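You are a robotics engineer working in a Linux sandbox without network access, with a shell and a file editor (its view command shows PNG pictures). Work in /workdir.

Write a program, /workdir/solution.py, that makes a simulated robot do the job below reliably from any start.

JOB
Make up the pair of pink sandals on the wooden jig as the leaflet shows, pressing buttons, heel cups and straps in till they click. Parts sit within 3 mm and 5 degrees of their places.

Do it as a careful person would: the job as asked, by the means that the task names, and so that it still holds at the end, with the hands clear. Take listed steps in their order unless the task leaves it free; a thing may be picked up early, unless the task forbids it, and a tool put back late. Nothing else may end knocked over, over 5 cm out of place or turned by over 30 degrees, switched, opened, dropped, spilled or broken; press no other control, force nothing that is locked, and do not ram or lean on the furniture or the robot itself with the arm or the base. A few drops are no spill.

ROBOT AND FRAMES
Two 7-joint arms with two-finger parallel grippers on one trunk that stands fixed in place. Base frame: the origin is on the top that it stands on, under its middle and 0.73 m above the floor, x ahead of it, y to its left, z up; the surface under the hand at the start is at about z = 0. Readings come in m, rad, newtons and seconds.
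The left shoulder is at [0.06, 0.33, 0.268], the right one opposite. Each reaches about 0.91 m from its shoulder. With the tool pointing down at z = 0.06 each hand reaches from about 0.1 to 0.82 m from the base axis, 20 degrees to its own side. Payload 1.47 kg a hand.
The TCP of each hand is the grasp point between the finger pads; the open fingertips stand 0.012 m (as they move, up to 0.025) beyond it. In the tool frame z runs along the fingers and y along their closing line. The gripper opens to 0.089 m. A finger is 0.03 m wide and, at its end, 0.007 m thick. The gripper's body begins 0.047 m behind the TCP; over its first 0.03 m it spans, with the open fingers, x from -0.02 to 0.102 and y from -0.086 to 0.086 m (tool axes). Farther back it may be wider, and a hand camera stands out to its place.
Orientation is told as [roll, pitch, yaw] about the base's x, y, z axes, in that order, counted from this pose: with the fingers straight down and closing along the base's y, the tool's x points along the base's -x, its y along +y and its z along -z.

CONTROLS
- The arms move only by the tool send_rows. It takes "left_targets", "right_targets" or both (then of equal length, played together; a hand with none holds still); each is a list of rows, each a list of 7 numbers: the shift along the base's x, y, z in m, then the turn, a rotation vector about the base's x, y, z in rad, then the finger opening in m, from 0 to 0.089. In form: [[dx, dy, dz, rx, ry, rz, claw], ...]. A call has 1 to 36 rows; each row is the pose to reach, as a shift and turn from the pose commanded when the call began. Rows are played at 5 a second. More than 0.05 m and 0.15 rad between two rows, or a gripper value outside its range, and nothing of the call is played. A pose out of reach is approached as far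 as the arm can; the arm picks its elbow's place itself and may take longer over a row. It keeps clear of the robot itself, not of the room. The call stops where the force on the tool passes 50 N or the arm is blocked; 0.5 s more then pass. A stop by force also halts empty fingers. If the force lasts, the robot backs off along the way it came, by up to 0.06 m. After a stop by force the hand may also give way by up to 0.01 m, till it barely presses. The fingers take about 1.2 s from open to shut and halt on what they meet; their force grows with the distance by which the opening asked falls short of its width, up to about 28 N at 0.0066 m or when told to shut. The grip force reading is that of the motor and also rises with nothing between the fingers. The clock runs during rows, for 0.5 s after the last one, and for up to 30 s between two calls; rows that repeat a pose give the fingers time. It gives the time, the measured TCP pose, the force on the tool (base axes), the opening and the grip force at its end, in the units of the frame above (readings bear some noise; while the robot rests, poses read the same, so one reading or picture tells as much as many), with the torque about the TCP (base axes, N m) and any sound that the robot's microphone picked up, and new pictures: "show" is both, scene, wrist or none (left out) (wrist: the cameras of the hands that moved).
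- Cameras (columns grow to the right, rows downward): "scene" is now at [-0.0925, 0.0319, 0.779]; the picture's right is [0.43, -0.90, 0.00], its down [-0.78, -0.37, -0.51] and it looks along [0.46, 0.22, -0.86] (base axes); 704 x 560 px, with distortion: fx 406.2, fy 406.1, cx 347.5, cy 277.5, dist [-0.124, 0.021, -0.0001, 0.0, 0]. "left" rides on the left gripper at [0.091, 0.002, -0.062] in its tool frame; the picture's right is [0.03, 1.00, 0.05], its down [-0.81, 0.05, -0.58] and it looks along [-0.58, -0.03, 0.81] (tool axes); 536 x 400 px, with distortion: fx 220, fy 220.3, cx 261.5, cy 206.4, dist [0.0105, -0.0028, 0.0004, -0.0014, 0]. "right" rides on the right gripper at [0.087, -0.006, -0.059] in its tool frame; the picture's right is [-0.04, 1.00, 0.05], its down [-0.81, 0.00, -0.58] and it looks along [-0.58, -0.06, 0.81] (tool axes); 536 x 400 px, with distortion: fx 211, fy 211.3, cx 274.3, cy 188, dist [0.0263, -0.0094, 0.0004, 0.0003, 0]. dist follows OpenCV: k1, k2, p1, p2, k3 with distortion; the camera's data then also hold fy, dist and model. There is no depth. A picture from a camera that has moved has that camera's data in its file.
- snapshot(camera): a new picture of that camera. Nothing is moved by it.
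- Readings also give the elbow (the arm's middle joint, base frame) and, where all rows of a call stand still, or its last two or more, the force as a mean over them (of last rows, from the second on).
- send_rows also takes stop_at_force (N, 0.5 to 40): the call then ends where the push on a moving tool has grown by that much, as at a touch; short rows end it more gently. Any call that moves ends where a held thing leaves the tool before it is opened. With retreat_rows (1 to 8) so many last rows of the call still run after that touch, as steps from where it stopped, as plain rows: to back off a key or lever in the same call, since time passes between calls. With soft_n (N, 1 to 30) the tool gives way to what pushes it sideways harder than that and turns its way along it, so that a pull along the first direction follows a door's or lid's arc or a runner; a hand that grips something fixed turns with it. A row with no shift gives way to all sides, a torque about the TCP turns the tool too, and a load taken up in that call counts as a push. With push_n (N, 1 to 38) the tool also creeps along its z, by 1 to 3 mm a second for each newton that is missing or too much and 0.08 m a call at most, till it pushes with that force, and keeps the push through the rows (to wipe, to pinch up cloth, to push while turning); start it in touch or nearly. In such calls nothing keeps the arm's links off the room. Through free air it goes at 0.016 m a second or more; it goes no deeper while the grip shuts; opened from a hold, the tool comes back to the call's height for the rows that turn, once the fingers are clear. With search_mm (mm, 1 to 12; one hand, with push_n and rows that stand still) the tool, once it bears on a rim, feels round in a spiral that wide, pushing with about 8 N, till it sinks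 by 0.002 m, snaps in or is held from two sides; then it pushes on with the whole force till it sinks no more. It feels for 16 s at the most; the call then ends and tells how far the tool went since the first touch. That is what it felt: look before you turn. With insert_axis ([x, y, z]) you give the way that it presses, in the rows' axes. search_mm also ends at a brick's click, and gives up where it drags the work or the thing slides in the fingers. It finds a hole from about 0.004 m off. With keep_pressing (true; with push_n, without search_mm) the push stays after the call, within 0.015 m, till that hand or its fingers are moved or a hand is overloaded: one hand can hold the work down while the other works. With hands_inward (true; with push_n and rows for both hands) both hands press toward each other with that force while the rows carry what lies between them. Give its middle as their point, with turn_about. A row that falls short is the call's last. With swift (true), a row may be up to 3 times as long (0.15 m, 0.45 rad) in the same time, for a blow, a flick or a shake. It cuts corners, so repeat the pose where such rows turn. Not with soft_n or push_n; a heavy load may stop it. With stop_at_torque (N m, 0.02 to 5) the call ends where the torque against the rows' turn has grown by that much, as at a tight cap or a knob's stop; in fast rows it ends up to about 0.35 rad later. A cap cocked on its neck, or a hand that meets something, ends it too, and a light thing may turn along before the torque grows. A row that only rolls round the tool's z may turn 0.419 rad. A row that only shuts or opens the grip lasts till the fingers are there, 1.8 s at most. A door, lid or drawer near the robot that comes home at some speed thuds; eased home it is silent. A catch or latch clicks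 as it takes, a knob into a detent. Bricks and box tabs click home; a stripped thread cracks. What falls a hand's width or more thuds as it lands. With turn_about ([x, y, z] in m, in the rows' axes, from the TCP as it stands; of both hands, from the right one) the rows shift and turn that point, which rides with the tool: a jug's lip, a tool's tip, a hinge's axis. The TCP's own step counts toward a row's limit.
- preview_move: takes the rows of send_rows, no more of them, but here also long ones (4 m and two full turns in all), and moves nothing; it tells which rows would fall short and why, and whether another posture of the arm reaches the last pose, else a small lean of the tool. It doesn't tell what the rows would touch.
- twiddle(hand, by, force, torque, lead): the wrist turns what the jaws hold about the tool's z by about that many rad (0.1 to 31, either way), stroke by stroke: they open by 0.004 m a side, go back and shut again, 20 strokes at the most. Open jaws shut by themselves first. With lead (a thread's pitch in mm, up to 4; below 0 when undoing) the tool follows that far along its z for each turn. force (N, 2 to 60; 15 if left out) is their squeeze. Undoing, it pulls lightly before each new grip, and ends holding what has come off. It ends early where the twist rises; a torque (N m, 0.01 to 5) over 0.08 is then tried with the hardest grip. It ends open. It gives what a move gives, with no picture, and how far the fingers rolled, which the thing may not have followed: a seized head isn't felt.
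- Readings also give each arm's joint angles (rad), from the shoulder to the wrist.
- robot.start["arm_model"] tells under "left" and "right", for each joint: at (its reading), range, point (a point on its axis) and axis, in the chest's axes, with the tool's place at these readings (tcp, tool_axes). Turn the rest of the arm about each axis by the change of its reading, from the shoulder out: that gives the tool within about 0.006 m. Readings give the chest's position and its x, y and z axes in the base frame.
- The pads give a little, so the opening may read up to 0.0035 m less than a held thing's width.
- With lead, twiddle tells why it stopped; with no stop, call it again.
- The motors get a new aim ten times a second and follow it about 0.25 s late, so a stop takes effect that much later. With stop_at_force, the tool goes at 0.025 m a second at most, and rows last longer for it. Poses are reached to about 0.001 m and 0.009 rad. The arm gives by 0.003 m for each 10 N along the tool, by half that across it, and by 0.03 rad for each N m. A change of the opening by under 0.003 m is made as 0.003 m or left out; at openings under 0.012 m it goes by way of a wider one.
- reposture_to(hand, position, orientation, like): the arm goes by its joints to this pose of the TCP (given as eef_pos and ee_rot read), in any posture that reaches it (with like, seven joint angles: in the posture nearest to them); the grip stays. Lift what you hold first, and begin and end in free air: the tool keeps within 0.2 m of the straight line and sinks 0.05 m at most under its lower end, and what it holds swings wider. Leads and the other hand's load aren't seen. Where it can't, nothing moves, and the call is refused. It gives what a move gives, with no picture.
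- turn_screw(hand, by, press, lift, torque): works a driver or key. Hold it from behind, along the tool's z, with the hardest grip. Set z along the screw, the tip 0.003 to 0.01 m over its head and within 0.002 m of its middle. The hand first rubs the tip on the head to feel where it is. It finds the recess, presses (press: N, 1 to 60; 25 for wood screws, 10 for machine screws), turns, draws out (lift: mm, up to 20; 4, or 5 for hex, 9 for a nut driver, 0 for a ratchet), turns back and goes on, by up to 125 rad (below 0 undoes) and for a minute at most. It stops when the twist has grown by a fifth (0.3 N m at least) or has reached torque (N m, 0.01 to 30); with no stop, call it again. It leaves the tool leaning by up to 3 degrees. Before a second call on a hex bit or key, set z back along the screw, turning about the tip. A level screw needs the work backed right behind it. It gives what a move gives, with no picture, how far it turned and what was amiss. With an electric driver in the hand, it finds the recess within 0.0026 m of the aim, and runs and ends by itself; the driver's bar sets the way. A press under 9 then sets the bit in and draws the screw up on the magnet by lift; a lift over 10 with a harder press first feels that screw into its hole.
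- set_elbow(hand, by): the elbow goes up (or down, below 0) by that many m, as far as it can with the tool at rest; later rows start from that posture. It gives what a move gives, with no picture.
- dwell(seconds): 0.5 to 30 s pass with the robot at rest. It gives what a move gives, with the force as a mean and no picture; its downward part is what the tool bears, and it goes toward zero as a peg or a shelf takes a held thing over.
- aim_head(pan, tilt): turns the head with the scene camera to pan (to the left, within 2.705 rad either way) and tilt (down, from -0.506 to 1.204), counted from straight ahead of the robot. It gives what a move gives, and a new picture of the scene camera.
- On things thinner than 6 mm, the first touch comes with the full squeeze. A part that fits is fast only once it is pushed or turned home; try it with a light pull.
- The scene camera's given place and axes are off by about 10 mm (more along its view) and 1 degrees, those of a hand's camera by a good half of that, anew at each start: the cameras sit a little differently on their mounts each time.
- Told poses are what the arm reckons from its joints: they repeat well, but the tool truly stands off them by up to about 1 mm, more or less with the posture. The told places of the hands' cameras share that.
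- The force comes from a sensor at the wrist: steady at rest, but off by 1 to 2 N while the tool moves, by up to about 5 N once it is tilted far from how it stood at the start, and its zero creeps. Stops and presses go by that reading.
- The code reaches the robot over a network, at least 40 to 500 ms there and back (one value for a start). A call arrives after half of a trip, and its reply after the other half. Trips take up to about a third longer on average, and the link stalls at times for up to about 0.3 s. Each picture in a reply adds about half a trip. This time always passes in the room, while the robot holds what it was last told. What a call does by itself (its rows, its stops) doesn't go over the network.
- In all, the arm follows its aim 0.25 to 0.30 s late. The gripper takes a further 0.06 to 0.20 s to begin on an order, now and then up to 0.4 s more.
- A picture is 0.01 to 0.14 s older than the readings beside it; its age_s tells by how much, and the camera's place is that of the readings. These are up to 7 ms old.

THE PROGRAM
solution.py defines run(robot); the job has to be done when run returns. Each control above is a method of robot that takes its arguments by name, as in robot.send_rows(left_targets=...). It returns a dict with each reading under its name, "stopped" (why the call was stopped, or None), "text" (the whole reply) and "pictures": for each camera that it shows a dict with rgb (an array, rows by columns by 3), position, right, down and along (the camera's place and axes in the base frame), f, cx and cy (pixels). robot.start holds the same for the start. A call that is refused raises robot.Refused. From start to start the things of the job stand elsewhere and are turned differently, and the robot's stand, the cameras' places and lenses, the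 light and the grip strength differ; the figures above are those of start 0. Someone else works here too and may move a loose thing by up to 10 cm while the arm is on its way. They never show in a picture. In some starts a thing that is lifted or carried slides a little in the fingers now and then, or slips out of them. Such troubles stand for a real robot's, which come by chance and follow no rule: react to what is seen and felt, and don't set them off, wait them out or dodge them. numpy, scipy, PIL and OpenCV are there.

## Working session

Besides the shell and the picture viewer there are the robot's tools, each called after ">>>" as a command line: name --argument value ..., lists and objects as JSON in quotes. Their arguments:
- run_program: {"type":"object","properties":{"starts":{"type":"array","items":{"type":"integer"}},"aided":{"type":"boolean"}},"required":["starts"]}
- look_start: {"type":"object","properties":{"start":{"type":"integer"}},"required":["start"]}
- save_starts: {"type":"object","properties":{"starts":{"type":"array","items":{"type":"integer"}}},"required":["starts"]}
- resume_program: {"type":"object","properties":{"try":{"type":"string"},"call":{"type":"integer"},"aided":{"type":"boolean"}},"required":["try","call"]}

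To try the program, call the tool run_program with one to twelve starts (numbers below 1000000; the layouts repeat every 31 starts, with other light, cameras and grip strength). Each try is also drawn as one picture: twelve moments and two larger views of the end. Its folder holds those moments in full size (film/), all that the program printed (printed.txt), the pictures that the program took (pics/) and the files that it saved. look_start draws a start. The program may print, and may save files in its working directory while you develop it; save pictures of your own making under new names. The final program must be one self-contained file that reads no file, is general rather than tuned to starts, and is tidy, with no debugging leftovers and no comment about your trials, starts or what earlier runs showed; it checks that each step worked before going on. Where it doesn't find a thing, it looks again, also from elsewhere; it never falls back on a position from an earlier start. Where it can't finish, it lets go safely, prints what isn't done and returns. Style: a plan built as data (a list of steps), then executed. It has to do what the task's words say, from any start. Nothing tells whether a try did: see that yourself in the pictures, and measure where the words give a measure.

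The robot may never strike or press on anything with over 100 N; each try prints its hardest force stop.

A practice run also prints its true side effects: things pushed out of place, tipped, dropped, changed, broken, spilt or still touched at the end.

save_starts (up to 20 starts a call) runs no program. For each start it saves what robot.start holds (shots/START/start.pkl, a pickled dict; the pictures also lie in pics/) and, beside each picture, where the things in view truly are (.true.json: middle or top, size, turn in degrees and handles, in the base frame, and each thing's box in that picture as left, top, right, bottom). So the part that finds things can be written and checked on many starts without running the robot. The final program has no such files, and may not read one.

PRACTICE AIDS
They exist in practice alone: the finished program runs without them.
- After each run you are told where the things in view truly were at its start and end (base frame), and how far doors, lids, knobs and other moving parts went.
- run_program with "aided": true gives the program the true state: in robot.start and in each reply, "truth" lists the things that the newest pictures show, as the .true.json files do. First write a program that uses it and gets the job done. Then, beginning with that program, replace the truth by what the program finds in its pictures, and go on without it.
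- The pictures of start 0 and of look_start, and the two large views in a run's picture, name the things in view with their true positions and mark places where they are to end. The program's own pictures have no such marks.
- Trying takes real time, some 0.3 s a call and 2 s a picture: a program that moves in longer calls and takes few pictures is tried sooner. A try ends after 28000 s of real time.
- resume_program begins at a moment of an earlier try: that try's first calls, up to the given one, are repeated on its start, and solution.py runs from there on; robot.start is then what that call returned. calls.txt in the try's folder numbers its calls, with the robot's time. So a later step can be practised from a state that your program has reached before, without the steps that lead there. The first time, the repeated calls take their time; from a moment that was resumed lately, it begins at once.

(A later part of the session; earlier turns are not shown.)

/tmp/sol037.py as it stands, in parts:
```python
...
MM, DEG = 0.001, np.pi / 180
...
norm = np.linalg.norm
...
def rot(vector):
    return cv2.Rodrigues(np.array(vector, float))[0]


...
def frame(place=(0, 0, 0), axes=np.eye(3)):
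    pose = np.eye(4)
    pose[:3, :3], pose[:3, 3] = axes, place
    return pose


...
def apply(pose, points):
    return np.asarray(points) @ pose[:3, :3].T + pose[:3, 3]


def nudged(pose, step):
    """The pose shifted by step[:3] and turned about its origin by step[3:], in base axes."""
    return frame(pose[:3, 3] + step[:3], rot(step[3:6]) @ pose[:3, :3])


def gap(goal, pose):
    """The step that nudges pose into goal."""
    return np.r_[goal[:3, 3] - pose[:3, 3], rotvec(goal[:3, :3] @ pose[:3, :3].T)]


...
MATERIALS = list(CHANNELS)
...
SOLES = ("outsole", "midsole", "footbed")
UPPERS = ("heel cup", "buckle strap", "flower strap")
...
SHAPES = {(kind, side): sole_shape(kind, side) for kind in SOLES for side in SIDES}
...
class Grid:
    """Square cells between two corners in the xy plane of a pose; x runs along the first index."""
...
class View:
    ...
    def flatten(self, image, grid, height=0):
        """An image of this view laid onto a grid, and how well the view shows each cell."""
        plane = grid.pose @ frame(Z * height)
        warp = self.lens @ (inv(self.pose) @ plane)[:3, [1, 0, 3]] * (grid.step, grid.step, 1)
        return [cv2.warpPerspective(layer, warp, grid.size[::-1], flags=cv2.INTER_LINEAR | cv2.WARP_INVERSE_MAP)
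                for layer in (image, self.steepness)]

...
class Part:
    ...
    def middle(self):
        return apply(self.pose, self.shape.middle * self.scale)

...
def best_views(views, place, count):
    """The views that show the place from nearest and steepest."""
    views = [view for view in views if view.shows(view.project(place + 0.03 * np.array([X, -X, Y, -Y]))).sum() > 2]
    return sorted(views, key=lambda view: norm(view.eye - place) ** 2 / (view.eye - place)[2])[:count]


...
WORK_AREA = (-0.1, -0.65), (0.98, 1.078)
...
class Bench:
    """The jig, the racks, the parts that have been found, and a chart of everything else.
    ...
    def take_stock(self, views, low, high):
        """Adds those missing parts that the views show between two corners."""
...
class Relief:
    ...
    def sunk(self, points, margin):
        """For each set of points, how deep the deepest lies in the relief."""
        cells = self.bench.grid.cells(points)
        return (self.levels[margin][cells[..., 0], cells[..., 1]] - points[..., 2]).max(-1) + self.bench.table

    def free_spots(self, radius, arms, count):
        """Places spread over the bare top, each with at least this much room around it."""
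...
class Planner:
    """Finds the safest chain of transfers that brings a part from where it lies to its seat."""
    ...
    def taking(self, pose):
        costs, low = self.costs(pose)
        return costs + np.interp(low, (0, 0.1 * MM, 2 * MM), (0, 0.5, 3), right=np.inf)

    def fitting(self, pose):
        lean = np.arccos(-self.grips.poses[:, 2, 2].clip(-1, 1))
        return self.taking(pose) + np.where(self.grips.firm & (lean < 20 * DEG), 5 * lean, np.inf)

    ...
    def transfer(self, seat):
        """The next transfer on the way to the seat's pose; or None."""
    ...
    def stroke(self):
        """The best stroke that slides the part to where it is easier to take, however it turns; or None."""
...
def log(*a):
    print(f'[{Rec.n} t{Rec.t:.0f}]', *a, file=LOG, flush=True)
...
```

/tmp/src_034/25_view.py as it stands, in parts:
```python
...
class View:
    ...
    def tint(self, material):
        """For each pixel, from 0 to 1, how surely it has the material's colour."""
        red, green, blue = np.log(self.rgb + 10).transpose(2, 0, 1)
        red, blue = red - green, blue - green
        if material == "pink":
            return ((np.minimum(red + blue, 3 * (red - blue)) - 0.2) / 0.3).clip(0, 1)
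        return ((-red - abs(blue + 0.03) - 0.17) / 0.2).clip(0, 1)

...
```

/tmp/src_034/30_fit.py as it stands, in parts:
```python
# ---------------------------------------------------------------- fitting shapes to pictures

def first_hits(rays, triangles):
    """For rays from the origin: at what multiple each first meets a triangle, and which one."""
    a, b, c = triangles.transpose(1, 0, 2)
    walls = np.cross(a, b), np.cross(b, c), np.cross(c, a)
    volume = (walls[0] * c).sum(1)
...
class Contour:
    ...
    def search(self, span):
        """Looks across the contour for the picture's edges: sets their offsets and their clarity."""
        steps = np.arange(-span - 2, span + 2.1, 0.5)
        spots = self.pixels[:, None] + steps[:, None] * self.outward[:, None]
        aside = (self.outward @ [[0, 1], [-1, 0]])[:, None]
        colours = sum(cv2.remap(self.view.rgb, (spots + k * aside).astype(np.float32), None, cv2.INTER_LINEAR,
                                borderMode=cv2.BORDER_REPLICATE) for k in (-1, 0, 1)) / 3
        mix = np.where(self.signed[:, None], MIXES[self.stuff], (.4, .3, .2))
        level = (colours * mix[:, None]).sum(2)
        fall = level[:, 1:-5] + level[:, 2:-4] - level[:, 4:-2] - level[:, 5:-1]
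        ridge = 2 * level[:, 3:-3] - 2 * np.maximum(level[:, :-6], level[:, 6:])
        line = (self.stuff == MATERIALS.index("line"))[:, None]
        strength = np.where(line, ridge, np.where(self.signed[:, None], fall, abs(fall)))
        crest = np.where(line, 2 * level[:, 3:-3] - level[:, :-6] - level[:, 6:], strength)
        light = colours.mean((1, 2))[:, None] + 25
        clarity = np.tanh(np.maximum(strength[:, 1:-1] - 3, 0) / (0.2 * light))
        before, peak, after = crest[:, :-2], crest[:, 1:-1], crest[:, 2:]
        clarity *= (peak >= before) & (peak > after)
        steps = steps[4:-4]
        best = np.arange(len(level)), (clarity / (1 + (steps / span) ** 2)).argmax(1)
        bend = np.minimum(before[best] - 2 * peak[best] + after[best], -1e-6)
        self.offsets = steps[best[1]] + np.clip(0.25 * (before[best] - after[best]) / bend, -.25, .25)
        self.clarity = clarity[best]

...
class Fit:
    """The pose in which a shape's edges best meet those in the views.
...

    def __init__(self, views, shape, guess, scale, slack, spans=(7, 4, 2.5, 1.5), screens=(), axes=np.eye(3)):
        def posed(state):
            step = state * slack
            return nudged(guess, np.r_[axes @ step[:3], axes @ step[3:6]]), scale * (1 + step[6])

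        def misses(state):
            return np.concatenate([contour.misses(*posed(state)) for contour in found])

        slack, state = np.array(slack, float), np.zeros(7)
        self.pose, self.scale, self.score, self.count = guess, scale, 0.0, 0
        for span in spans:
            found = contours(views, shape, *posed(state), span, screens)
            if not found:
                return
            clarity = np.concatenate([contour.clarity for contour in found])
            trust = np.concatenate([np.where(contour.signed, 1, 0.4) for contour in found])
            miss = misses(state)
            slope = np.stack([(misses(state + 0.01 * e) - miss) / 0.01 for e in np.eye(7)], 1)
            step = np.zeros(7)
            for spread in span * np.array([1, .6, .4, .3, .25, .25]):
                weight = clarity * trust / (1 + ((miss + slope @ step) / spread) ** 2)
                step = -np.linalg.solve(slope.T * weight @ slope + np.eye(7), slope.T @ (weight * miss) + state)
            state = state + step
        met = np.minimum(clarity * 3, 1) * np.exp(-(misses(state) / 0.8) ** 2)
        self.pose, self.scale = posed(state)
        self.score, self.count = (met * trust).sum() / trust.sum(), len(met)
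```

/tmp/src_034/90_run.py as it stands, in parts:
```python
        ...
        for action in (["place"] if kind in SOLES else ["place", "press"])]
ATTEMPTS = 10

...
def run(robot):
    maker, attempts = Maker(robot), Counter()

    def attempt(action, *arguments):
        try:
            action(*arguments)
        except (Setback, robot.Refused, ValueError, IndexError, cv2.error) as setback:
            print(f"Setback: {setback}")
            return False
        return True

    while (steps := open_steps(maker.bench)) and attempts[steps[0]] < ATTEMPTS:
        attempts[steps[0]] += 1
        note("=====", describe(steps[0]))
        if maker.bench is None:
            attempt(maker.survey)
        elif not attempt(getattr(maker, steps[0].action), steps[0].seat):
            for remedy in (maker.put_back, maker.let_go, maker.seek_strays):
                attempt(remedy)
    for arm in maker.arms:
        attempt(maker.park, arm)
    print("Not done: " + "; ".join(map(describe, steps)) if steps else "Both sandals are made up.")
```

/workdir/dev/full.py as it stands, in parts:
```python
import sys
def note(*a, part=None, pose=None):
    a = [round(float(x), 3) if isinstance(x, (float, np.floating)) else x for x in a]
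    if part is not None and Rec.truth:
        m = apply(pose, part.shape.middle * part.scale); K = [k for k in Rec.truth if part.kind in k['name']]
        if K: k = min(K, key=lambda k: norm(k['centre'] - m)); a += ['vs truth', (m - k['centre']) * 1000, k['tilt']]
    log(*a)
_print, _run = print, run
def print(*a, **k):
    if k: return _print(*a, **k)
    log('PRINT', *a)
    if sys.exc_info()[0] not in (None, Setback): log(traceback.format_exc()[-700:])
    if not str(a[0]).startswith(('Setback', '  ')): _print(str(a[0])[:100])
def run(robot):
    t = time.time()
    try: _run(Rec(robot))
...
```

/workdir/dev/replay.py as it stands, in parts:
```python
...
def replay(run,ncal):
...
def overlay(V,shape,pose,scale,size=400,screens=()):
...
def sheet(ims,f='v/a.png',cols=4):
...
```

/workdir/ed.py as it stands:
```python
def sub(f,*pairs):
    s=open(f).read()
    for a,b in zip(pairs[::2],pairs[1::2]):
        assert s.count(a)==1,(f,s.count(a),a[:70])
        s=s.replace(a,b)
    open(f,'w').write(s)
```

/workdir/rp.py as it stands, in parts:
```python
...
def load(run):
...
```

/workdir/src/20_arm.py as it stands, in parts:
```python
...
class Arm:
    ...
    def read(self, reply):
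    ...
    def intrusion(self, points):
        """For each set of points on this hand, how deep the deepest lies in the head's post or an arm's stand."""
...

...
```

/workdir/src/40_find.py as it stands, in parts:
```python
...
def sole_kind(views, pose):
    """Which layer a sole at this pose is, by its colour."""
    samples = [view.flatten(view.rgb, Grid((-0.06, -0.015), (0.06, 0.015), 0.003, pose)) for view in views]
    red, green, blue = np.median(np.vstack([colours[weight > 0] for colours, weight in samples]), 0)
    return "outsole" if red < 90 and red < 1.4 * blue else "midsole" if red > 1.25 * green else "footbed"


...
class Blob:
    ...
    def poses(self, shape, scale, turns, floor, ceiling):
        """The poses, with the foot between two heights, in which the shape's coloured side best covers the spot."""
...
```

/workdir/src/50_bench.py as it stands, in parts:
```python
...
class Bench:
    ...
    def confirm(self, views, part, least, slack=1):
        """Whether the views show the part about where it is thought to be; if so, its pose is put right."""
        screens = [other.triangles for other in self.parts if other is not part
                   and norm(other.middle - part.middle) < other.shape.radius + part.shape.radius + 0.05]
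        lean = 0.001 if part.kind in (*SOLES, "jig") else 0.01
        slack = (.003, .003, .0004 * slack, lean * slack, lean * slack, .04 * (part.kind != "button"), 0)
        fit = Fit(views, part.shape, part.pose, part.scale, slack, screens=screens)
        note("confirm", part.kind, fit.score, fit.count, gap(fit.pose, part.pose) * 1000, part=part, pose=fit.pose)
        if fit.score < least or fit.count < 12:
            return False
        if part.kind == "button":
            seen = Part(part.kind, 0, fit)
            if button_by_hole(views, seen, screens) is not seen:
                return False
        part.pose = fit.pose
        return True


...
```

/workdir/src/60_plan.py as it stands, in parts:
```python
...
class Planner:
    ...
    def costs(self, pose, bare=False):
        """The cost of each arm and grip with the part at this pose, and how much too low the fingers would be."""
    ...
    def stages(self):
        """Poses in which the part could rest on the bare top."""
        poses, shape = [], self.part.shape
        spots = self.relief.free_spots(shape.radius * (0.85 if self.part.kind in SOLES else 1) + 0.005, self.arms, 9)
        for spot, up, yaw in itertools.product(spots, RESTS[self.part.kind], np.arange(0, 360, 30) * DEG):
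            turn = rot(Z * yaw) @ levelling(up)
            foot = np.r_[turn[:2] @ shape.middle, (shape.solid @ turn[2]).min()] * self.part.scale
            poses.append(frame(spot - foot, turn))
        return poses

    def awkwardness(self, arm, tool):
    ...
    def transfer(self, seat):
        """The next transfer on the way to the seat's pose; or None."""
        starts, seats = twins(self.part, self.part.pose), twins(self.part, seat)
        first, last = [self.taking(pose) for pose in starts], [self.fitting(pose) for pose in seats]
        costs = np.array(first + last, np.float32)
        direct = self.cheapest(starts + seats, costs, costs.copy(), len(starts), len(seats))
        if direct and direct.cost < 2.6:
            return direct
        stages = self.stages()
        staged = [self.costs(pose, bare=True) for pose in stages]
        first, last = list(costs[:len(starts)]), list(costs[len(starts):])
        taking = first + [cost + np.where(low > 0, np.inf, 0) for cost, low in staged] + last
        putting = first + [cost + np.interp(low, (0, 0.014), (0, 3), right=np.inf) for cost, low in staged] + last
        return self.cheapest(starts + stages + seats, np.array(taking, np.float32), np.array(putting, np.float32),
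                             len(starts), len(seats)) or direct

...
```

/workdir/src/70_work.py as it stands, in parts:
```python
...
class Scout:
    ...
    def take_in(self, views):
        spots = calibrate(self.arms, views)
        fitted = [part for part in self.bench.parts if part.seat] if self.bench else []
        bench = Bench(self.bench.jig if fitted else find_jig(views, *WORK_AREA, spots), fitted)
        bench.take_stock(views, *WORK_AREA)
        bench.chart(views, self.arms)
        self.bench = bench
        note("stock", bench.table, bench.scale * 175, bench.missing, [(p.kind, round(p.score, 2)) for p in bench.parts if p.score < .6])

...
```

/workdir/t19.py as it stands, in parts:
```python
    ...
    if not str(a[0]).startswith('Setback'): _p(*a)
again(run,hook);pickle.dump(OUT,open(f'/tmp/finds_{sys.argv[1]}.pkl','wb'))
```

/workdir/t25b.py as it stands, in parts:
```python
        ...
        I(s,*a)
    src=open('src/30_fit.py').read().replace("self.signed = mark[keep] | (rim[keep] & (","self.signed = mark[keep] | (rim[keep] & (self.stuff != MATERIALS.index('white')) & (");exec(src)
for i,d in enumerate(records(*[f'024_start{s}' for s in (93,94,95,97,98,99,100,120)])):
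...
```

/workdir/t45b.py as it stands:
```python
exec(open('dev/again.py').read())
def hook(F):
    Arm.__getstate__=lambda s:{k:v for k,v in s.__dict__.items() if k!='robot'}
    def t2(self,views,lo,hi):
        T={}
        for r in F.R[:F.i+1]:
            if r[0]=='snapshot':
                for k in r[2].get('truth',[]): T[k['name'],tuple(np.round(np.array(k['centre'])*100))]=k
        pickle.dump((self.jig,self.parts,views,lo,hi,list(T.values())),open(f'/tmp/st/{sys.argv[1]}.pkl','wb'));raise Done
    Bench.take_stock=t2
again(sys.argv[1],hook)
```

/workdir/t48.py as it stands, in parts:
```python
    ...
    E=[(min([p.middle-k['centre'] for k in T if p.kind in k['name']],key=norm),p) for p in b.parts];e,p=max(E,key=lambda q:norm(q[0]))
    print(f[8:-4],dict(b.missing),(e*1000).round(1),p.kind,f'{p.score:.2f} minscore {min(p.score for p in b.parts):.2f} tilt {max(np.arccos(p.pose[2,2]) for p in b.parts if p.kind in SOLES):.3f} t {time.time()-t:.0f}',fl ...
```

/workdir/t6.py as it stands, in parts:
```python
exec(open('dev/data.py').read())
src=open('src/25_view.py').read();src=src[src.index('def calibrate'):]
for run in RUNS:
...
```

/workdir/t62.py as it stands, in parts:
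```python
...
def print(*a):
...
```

View /workdir/v/a.png

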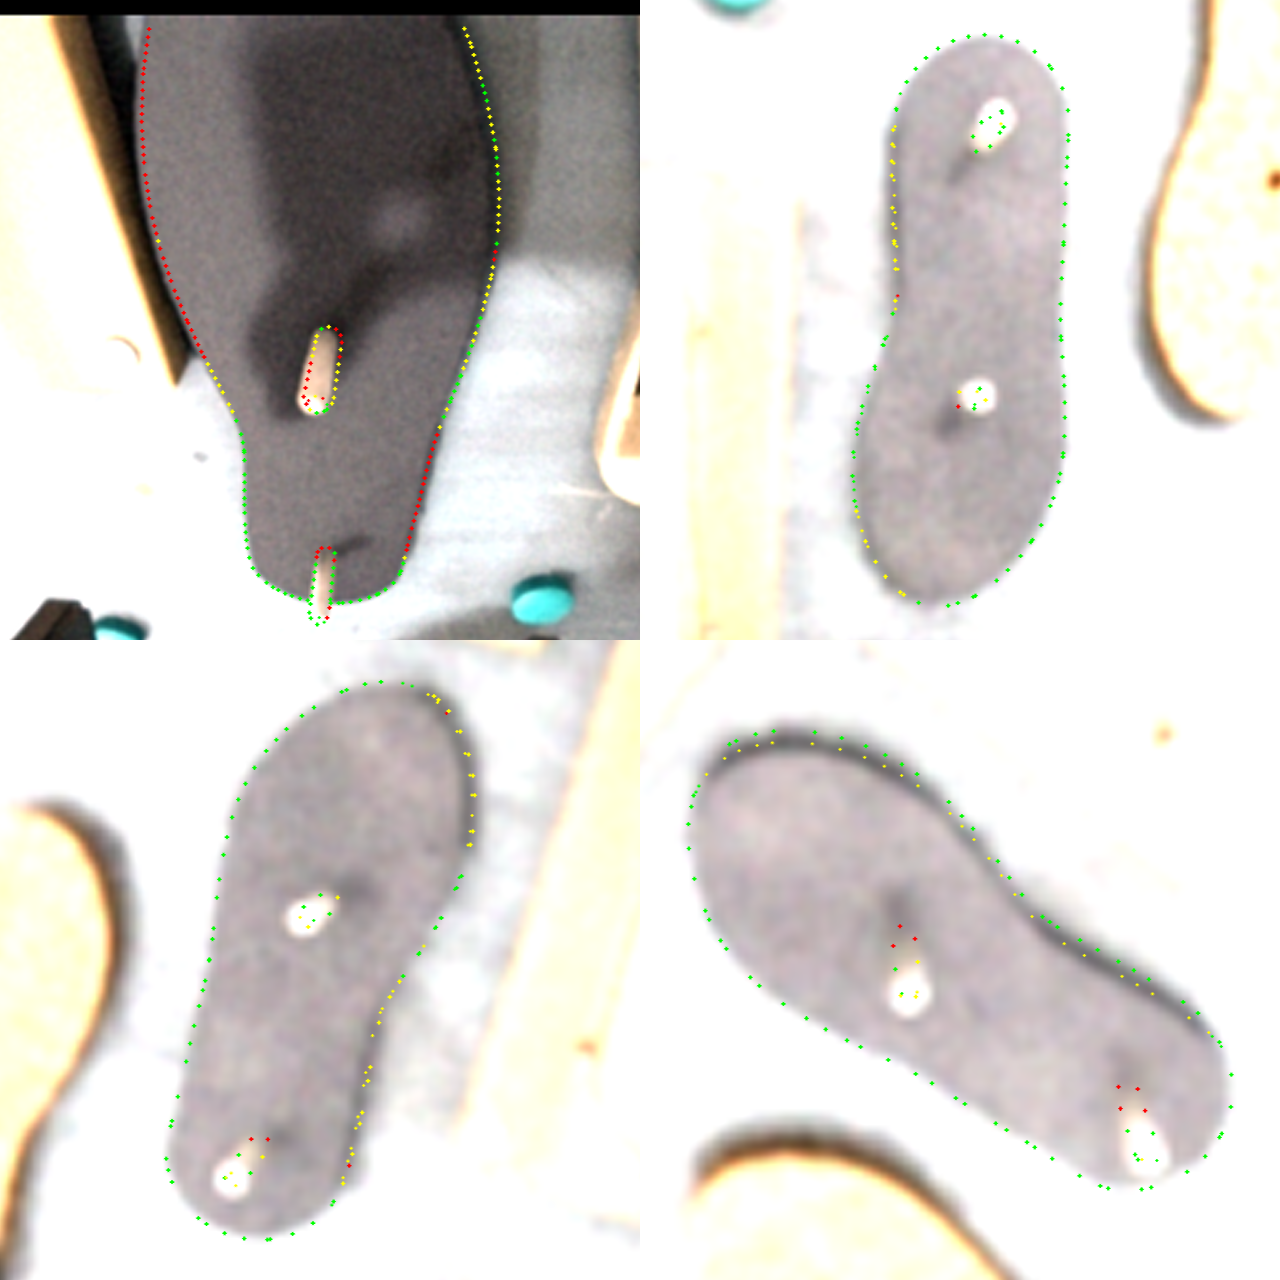

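```bash
cd /workdir && cat > t64.py <<'E'
exec(open('dev/replay.py').read())
def note(*a,**k): pass
bench,arms,part,seat,mis=pickle.load(open('/tmp/stuck204.pkl','rb'))
P=Planner(bench,arms,part,mis);print(part.pose,part.score)
t=P.taking(part.pose);f=P.fitting(seat)
for w in sorted(set(P.grips.widths)): m=P.grips.widths==w;print(round(w*1000),m.sum(),t[:,m].min(1),f[:,m].min(1),(t+f)[:,m].min(1))
sp=P.relief.free_spots(part.shape.radius*.85+.005,arms,9);print(np.array(sp))
print(P.transfer(seat),P.stroke())
h=P.relief.levels[NEAR];im=np.dstack([(h*4000).clip(0,255),bench.usable*80,(bench.doubts>0)*255]).astype(np.uint8);cv2.imwrite('v/a.png',im[::-1,::-1])
E
OMP_NUM_THREADS=1 python t64.py; ls /tmp/st | wc -l; ls runs | wc -l
```

```text
[[ 0.97  0.24 -0.    0.3 ]
 [-0.24  0.97  0.    0.18]
 [ 0.   -0.    1.   -0.  ]
 [ 0.    0.    0.    1.  ]] 0.6653955644868138
6 88 [0.03 0.  ] [inf inf] [inf inf]
57 132 [inf inf] [inf inf] [inf inf]
57 164 [inf inf] [0.   0.54] [inf inf]
74 156 [inf inf] [inf inf] [inf inf]
[]
None None
21
92
```

View /workdir/v/a.png

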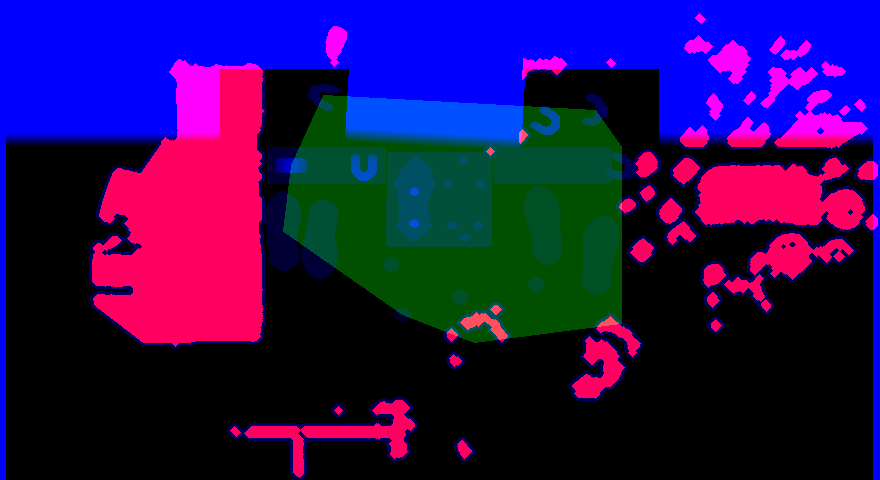

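```bash
cd /workdir && export OMP_NUM_THREADS=1; ls /tmp/st | tr '\n' ' '; for r in $(ls runs | grep "^051\|^037\|^036\|^035\|^034\|^032"); do [ -f /tmp/st/$r.pkl ] || echo $r; done | xargs -P2 -n1 python t45b.py; cat > t65.py <<'E'
exec(open('dev/replay.py').read())
def note(*a,**k): pass
A={}
for f in sorted(glob.glob('/tmp/st/*.pkl')):
    jig,parts,views,lo,hi,T=pickle.load(open(f,'rb'))
    for k in T:
        kind=k['name'].split()[-1]
        if kind not in SOLES: continue
        pose=frame(np.r_[k['centre'][:2],jig.pose[2,3]+.01],rot(Z*k['yaw']*DEG));near=best_views(views,pose[:3,3],4)
        S=[v.flatten(v.rgb,Grid((-0.06,-0.015),(0.06,0.015),0.003,pose)) for v in near]
        r,g,b=np.median(np.vstack([c[w>0] for c,w in S]),0);A.setdefault(kind,[]).append((r,r/g,r/b,g/b))
for k,a in A.items(): print(k,len(a));print(np.percentile(a,[0,3,50,97,100],axis=0).T)
E
python t65.py
```

```text
024_start100.pkl 024_start120.pkl 024_start93.pkl 024_start94.pkl 024_start95.pkl 024_start97.pkl 024_start98.pkl 024_start99.pkl 032_start102.pkl 032_start103.pkl 032_start104.pkl 034_start106.pkl 034_start107.pkl 034_start108.pkl 034_start109.pkl 034_start110.pkl 035_start138.pkl 035_start141.pkl 036_start116.pkl 036_start116b.pkl 051_start150.pkl outsole 76
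[[ 36.92  38.2   60.84  86.25 106.16]
 [  1.02   1.03   1.06   1.1    1.1 ]
 [  1.02   1.03   1.06   1.14   1.2 ]
 [  0.96   0.97   1.     1.06   1.13]]
midsole 76
[[104.57 121.69 182.83 253.6  276.39]
 [  1.32   1.33   1.39   1.51   1.53]
 [  1.92   1.96   2.21   2.58   2.65]
 [  1.4    1.41   1.58   1.85   1.9 ]]
footbed 76
[[159.16 162.59 247.52 337.38 365.7 ]
 [  1.05   1.08   1.13   1.17   1.18]
 [  1.23   1.27   1.37   1.47   1.5 ]
 [  1.14   1.15   1.2    1.29   1.35]]
```

```bash
cd /workdir && export OMP_NUM_THREADS=1; python - <<'E'
from ed import sub
sub('src/40_find.py','''    return "outsole" if red < 90 and red < 1.4 * blue else "midsole" if red > 1.25 * green else "footbed"
''','''    return "midsole" if red ** 2 > 2.1 * green * blue else "footbed" if red * (red / blue) ** 3 > 200 else "outsole"
''')
sub('src/60_plan.py','''        poses, shape = [], self.part.shape
        spots = self.relief.free_spots(shape.radius * (0.85 if self.part.kind in SOLES else 1) + 0.005, self.arms, 9)
''','''        poses, shape = [], self.part.shape
        spots = self.relief.free_spots(min(shape.radius + 0.005, 0.05), self.arms, 9)
''','''            poses.append(frame(spot - foot, turn))
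        return poses
''','''            skin = apply(pose := frame(spot - foot, turn), shape.skin * self.part.scale)
            if self.relief.sunk(skin, NEAR) < MM and self.arms[0].intrusion(skin) < -0.04:
                poses.append(pose)
        return poses
''','''self.costs(pose, bare=True) for''','''self.costs(pose, bare=self.part.kind not in SOLES) for''')
E
python t64.py; ls runs | grep "^051\|^037\|^036\|^035\|^034" | grep -v "150\|139" | timeout 560 xargs -P2 -n1 python t62.py; ls /tmp/oc | wc -l
```

```text
[[ 0.97  0.24 -0.    0.3 ]
 [-0.24  0.97  0.    0.18]
 [ 0.   -0.    1.   -0.  ]
 [ 0.    0.    0.    1.  ]] 0.6653955644868138
6 88 [0.03 0.  ] [inf inf] [inf inf]
57 132 [inf inf] [inf inf] [inf inf]
57 164 [inf inf] [0.   0.54] [inf inf]
74 156 [inf inf] [inf inf] [inf inf]
[]
Transfer(arm=<__main__.Arm object at 0x7faf3d141550>, pose=array([[ 0.97,  0.24, -0.  ,  0.3 ],
       [-0.24,  0.97,  0.  ,  0.18],
       [ 0.  , -0.  ,  1.  , -0.  ],
       [ 0.  ,  0.  ,  0.  ,  1.  ]]), grip=array([[ 0.97,  0.  , -0.26,  0.02],
       [ 0.  , -1.  ,  0.  , -0.  ],
       [-0.26, -0.  , -0.97,  0.04],
       [ 0.  ,  0.  ,  0.  ,  1.  ]]), width=np.float64(0.006382483200656719), target=array([[-0.87, -0.5 ,  0.  ,  0.38],
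       [ 0.5 , -0.87,  0.  ,  0.57],
       [ 0.  ,  0.  ,  1.  , -0.  ],
       [ 0.  ,  0.  ,  0.  ,  1.  ]]), final=False, cost=np.float64(3.2198624974711016)) None
269 NONE [208.42 463.24  -2.08]
18
```

```bash
cd /workdir && export OMP_NUM_THREADS=1; cat > t66.py <<'E'
exec(open('dev/replay.py').read())
def note(*a,**k): pass
C=[c for f in sorted(glob.glob('/tmp/oc/*.pkl')) for c in pickle.load(open(f,'rb'))]
src=open('src/30_fit.py').read()
def test(name,spanss):
    R=[]
    for run,n,views,p,least,slack,screens,T in C:
        f=max((Fit(views,p.shape,p.pose,p.scale,(.003,.003,.0004*slack,.001*slack,.001*slack,.04,0),sp,screens=screens) for sp in spanss),key=lambda f:f.score)
        m=apply(f.pose,p.shape.middle*p.scale);e=min((norm((m-k['centre'])[:2]) for k in T if 'outsole' in k['name']),default=1)
        g=max((Fit(views,p.shape,nudged(p.pose,np.array([.012,.02,0,0,0,.1])),p.scale,(.003,.003,.0004*slack,.001*slack,.001*slack,.04,0),sp,screens=screens) for sp in spanss),key=lambda f:f.score)
        if e<.01: R.append((f.score,e*1000,g.score*(norm(gap(g.pose,f.pose)[:3])>.004),slack,'139' in run))
    R=np.array(R)
    print(name,len(R),'score',np.percentile(R[:,0],[0,5,20,50]),'err',np.percentile(R[:,1],[50,90,100]),'false',np.percentile(R[:,2],[50,95,100]),'139',R[R[:,4]>0,0],R[R[:,4]>0,1])
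W=(7,4,2.5,1.5)
test('base',[W]);test('two',[W,(2.5,1.5)])
for w in (.3,.6):
    exec(src.replace('np.where(self.signed[:, None], fall, abs(fall))',f'np.where(self.signed[:, None], np.maximum(fall,-{w}*fall*(self.stuff==MATERIALS.index("black"))[:,None]), abs(fall))'))
    test(f'uns{w}',[W]);test(f'uns{w} two',[W,(2.5,1.5)])
E
python t66.py
```

```text
base 117 score [0.34 0.43 0.59 0.69] err [0.62 1.24 2.04] false [0.12 0.16 0.24] 139 [0.58 0.48 0.34 0.34 0.39 0.67] [0.53 1.61 0.96 1.38 0.89 0.44]
two 117 score [0.4  0.47 0.61 0.69] err [0.56 1.07 1.64] false [0.12 0.17 0.24] 139 [0.64 0.63 0.41 0.4  0.41 0.67] [0.77 0.14 0.36 0.5  0.63 0.44]
uns0.3 117 score [0.41 0.53 0.64 0.71] err [0.62 1.29 1.76] false [0.12 0.18 0.25] 139 [0.58 0.51 0.54 0.55 0.59 0.69] [0.51 1.57 0.56 0.72 0.58 0.54]
uns0.3 two 117 score [0.49 0.58 0.66 0.72] err [0.59 1.15 1.66] false [0.13 0.19 0.26] 139 [0.71 0.66 0.66 0.64 0.61 0.69] [1.14 0.12 0.87 0.64 0.71 0.54]
uns0.6 117 score [0.47 0.57 0.66 0.72] err [0.6  1.22 1.76] false [0.14 0.21 0.27] 139 [0.65 0.65 0.59 0.54 0.59 0.69] [0.84 0.18 0.3  0.75 0.56 0.52]
uns0.6 two 117 score [0.49 0.59 0.68 0.72] err [0.6  1.11 1.63] false [0.14 0.21 0.28] 139 [0.74 0.66 0.7  0.69 0.68 0.7 ] [1.19 0.13 0.94 0.72 0.96 0.48]
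```

```bash
cd /workdir && export OMP_NUM_THREADS=1; python - <<'E'
from ed import sub
sub('src/30_fit.py','''        strength = np.where(line, ridge, np.where(self.signed[:, None], fall, abs(fall)))
''','''        rise = -fall * np.where(self.signed, 0.4 * (self.stuff == MATERIALS.index("black")), 1)[:, None]
        strength = np.where(line, ridge, np.maximum(fall, rise))  # a shadow may be darker than what is black
''')
sub('src/50_bench.py','''        fit = Fit(views, part.shape, part.pose, part.scale, slack, screens=screens)
''','''        fits = [Fit(views, part.shape, part.pose, part.scale, slack, spans, screens) for spans in (SPANS, SPANS[2:])]
        fit = max(fits, key=lambda fit: fit.score)
''')
sub('src/30_fit.py','spans=(7, 4, 2.5, 1.5), screens','spans=SPANS, screens','''pictures

def first_hits''','''pictures

SPANS = 7, 4, 2.5, 1.5  # how many pixels around an edge are searched, round by round


def first_hits''')
sub('src/90_run.py','''        if maker.bench is None:
''','''        if maker.bench is None or attempts[steps[0]] % 6 == 0:
''','ATTEMPTS = 10','ATTEMPTS = 15')
E
grep -n "(9, 6, 4, 2.5, 1.5)" src/*.py | cut -c1-60; python build.py dev/rec.py dev/full.py; (python t48.py 0 > /tmp/a0 &  python t48.py 1 > /tmp/a1; wait); cat /tmp/a0 /tmp/a1 | sed 's/_start//; s/minscore//; s/  */ /g'
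```

```text
src/40_find.py:121:                    (.008, .008, .0005, 0
src/40_find.py:158:            fit = Fit(near, SHAPES[kind, 
2062 lines
names ok True
024100 {} [-0.9 1.5 -4.1] buckle strap 0.59 0.54 tilt 0.001 t 17
02493 {} [ 1.2 1.1 -1.1] flower strap 0.63 0.59 tilt 0.001 t 9
02495 {} [-1.3 -0.6 0.9] heel cup 0.72 0.63 tilt 0.001 t 13
02498 {} [1.3 0.3 1.5] heel cup 0.75 0.62 tilt 0.001 t 9
032102 {} [-0.3 0.5 1.5] heel cup 0.73 0.63 tilt 0.001 t 8
032104 {} [-1.5 0.1 0.1] button 0.74 0.59 tilt 0.001 t 8
034107 {} [-1.7 -1.4 1.9] flower strap 0.56 0.52 tilt 0.001 t 22
034109 {} [ 1.7 2.1 -1.9] flower strap 0.67 0.60 tilt 0.002 t 9
035138 {} [-1.3 -1.7 0.6] flower strap 0.58 0.57 tilt 0.001 t 20
036111 {} [-0.3 2.2 -0.8] buckle strap 0.58 0.57 tilt 0.001 t 12
036113 {} [-0. 0. 1.7] heel cup 0.75 0.57 tilt 0.001 t 13
036115 {('buckle strap', 0): 1} [ 0. -0.5 1.9] heel cup 0.78 0.60 tilt 0.003 t 25
036116b {} [ 3.5 -3.8 7.8] button 0.67 0.62 tilt 0.002 t 15
037119 {} [ 4.6 -0.6 5.6] button 0.46 0.46 tilt 0.001 t 16
037122 {} [-0.7 -0.3 3.8] buckle strap 0.57 0.57 tilt 0.001 t 18
037145 {} [4.8 1.3 6.4] button 0.71 0.56 tilt 0.001 t 10
051134 {} [-2.3 -0.1 -0.5] buckle strap 0.58 0.43 tilt 0.001 t 31
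051140 {} [0.5 2. 0.6] flower strap 0.62 0.60 tilt 0.001 t 10
051150 {} [ 229.6 -1038.3 6.9] button 0.51 0.50 tilt 0.002 t 18
024120 {} [-1.3 1. 3.3] heel cup 0.67 0.60 tilt 0.001 t 9
02494 {} [ 0.7 0.5 -1.1] outsole 0.77 0.55 tilt 0.002 t 9
02497 {} [-1.8 1.7 -0.3] button 0.62 0.60 tilt 0.001 t 11
02499 {} [-1.4 -0.4 -1.3] button 0.77 0.64 tilt 0.001 t 11
032103 {} [-2. -0.1 -0.5] buckle strap 0.70 0.61 tilt 0.001 t 13
034106 {} [-0.1 1.7 0.6] heel cup 0.68 0.55 tilt 0.001 t 12
034108 {} [ 0.2 1.2 -3.1] flower strap 0.61 0.61 tilt 0.001 t 8
034110 {} [ 1.6 1. -2.4] midsole 0.64 0.61 tilt 0.002 t 9
035141 {} [-0.5 -1.3 -0.9] midsole 0.62 0.61 tilt 0.002 t 8
036112 {} [-1. 1.4 1.9] heel cup 0.79 0.62 tilt 0.001 t 9
036114 {} [ 1.2 -0.4 -0.8] outsole 0.82 0.60 tilt 0.001 t 11
036116 {} [ 0.1 -1.4 5.9] button 0.76 0.59 tilt 0.002 t 9
037117 {} [-0.8 1.1 2. ] flower strap 0.58 0.57 tilt 0.002 t 11
037121 {} [-1.8 -0.3 0.8] flower strap 0.63 0.59 tilt 0.001 t 7
037144 {} [-0.7 -0.1 3.8] buckle strap 0.46 0.46 tilt 0.001 t 35
051133 {} [-1.2 -0.7 2.4] heel cup 0.76 0.64 tilt 0.001 t 8
051139 {} [ 0.1 2. -0.1] buckle strap 0.63 0.63 tilt 0.001 t 9
051148 {} [-1.5 0.2 0.1] button 0.72 0.61 tilt 0.002 t 9
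051176 {} [-0.9 1.1 0.6] button 0.70 0.59 tilt 0.001 t 11
```

```bash
cd /workdir && export OMP_NUM_THREADS=1; cat > t67.py <<'E'
exec(open('dev/replay.py').read())
def note(*a,**k): pass
jig,parts,views,lo,hi,T=pickle.load(open('/tmp/st/051_start150.pkl','rb'))
b=Bench(jig,parts);b.take_stock(views,lo,hi);ims=[]
for p in b.parts:
    if p.kind=='button':
        print(p.middle,p.score)
        if p.middle[1]<0: ims+=overlay(best_views(views,p.middle,4),p.shape,p.pose,p.scale*2.5,300)
ims+=[ims[0]*0]*(-len(ims)%4)
for c in ([0.006,0.525,-.003],[.151,.442,-.003]):
    V=best_views(views,np.array(c),4);print(len(V),[(v.eye-c) for v in V])
    ims+=overlay(V,SHAPES['button',0],frame(c),2.5,300);ims+=[ims[0]*0]*(-len(ims)%4)
sheet(ims)
E
python t67.py; sed -i 's/^again(run,hook)/again(sys.argv[1],hook,int(sys.argv[2]) if len(sys.argv)>2 else 1e9)/' t19.py; timeout 500 python t19.py 051_start150 450
```

```text
[0.15 0.44 0.  ] 0.6542057594398334
[0.15 0.56 0.  ] 0.7196290896314684
[0.07 0.62 0.  ] 0.6616556371058339
[ 0.38 -0.6   0.01] 0.5143798705832305
4 [array([ 0.35, -0.07,  0.4 ]), array([0.35, 0.08, 0.4 ]), array([ 0.47, -0.02,  0.41]), array([ 0.29, -0.79,  0.4 ])]
4 [array([0.13, 0.16, 0.39]), array([0.2 , 0.01, 0.4 ]), array([0.21, 0.16, 0.4 ]), array([0.27, 0.02, 0.4 ])]
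54 12 button 0.51 43 [  229.6 -1038.3     6.9]
275 12 button 0.48 114 [  228.7 -1041.7     6.2]
388 12 button 0.64 66 [4.1 1.  5.9]
388 12 button 0.5 49 [  236.  -1035.5     6.3]
```

View /workdir/v/a.png

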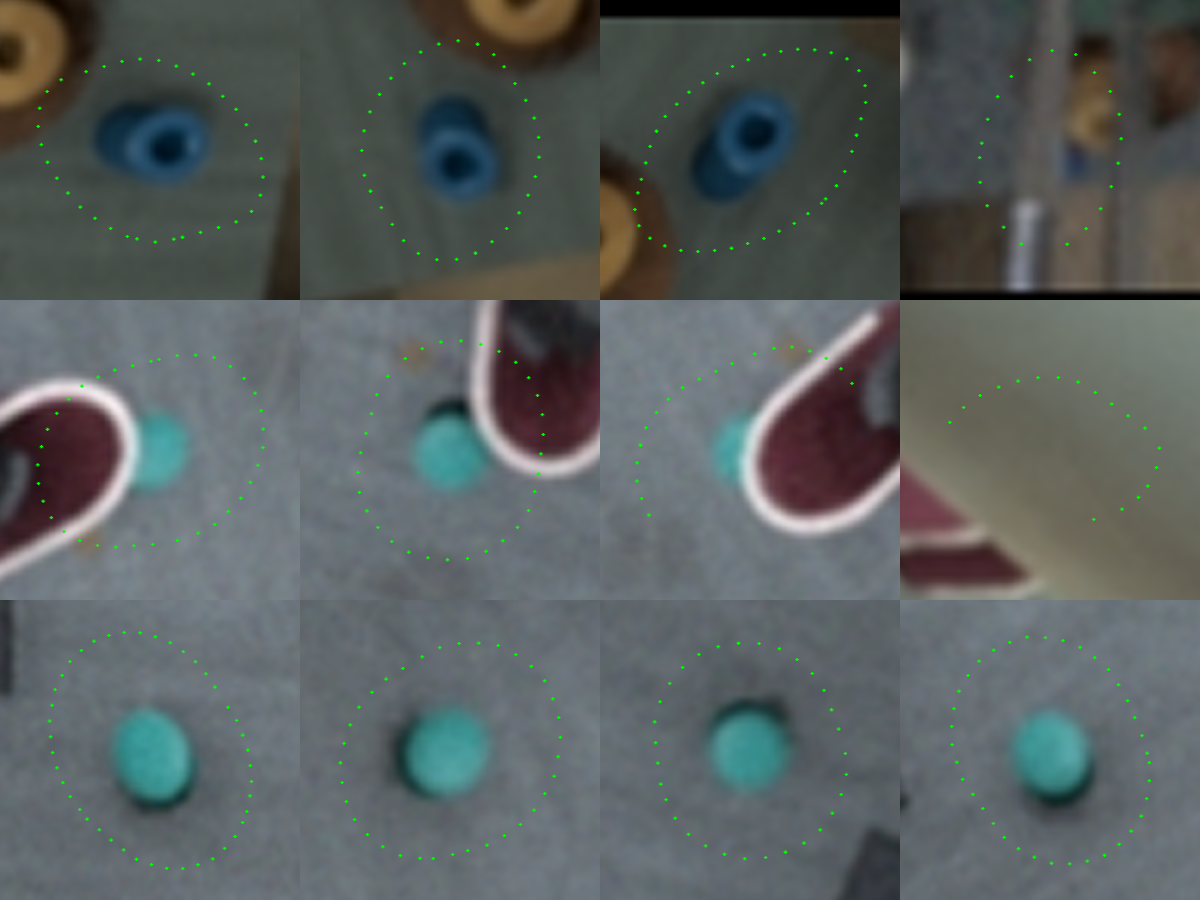

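```bash
cd /workdir && export OMP_NUM_THREADS=1; cat > t68.py <<'E'
exec(open('dev/replay.py').read())
def note(*a,**k): pass
A=[];D=[]
for f in sorted(glob.glob('/tmp/st/*.pkl')):
    jig,parts,views,lo,hi,T=pickle.load(open(f,'rb'))
    for k in T:
        if any(w in k['name'] for w in SOLES+UPPERS+('cushion',)): D.append(k['centre']-jig.pose[:3,3])
        if 'cushion' not in k['name']: continue
        c=np.array(k['centre'])+Z*.004
        for v in best_views(views,c,3):
            col,w=v.flatten(v.rgb,Grid((-.004,-.004),(.005,.005),MM,frame(c)));r,g,b=np.log(np.median(col,(0,1))+10)
            if r-g<-.25: A.append((r-g,b-g,(b-g)/(g-r)))
print(len(A));print(np.percentile(A,[0,1,5,50,95,99,100],axis=0).T);print(np.min(D,0),np.max(D,0))
E
python t68.py
```

```text
454
[[-1.4  -1.23 -1.06 -0.77 -0.56 -0.53 -0.5 ]
 [-0.16 -0.15 -0.13 -0.05  0.01  0.04  0.05]
 [-0.2  -0.19 -0.16 -0.06  0.02  0.04  0.06]]
[-0.36 -0.47  0.  ] [0.34 0.44 0.03]
```

```bash
cd /workdir && export OMP_NUM_THREADS=1; python - <<'E'
from ed import sub
sub('src/25_view.py','-red - abs(blue + 0.03) - 0.17','-red - np.maximum(abs(blue + 0.03), 2.5 * blue) - 0.17')
sub('src/70_work.py','''        bench.take_stock(views, *WORK_AREA)
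''','''        bench.take_stock(views, *(np.clip(bench.jig.middle[:2] + reach, *WORK_AREA) for reach in (-0.7, 0.7)))
''')
E
python build.py dev/rec.py dev/full.py; (python t48.py 0 '051*' > /tmp/a0 &  python t48.py 1 '051*' > /tmp/a1; wait); cat /tmp/a0 /tmp/a1 | sed 's/_start//; s/minscore//; s/  */ /g'
```

```text
2062 lines
names ok True
051133 {} [-1.2 -0.7 2.4] heel cup 0.76 0.64 tilt 0.001 t 9
051139 {} [ 0.1 2. -0.1] buckle strap 0.63 0.63 tilt 0.001 t 9
051148 {} [-1.5 0.2 0.1] button 0.72 0.61 tilt 0.002 t 9
051176 {} [-0.9 1.1 0.6] button 0.70 0.59 tilt 0.001 t 11
051134 {} [-2.3 -0.1 -0.5] buckle strap 0.58 0.43 tilt 0.001 t 35
051140 {} [0.5 2. 0.6] flower strap 0.62 0.60 tilt 0.001 t 12
051150 {} [-0.6 0.4 3.2] button 0.43 0.43 tilt 0.002 t 20
```

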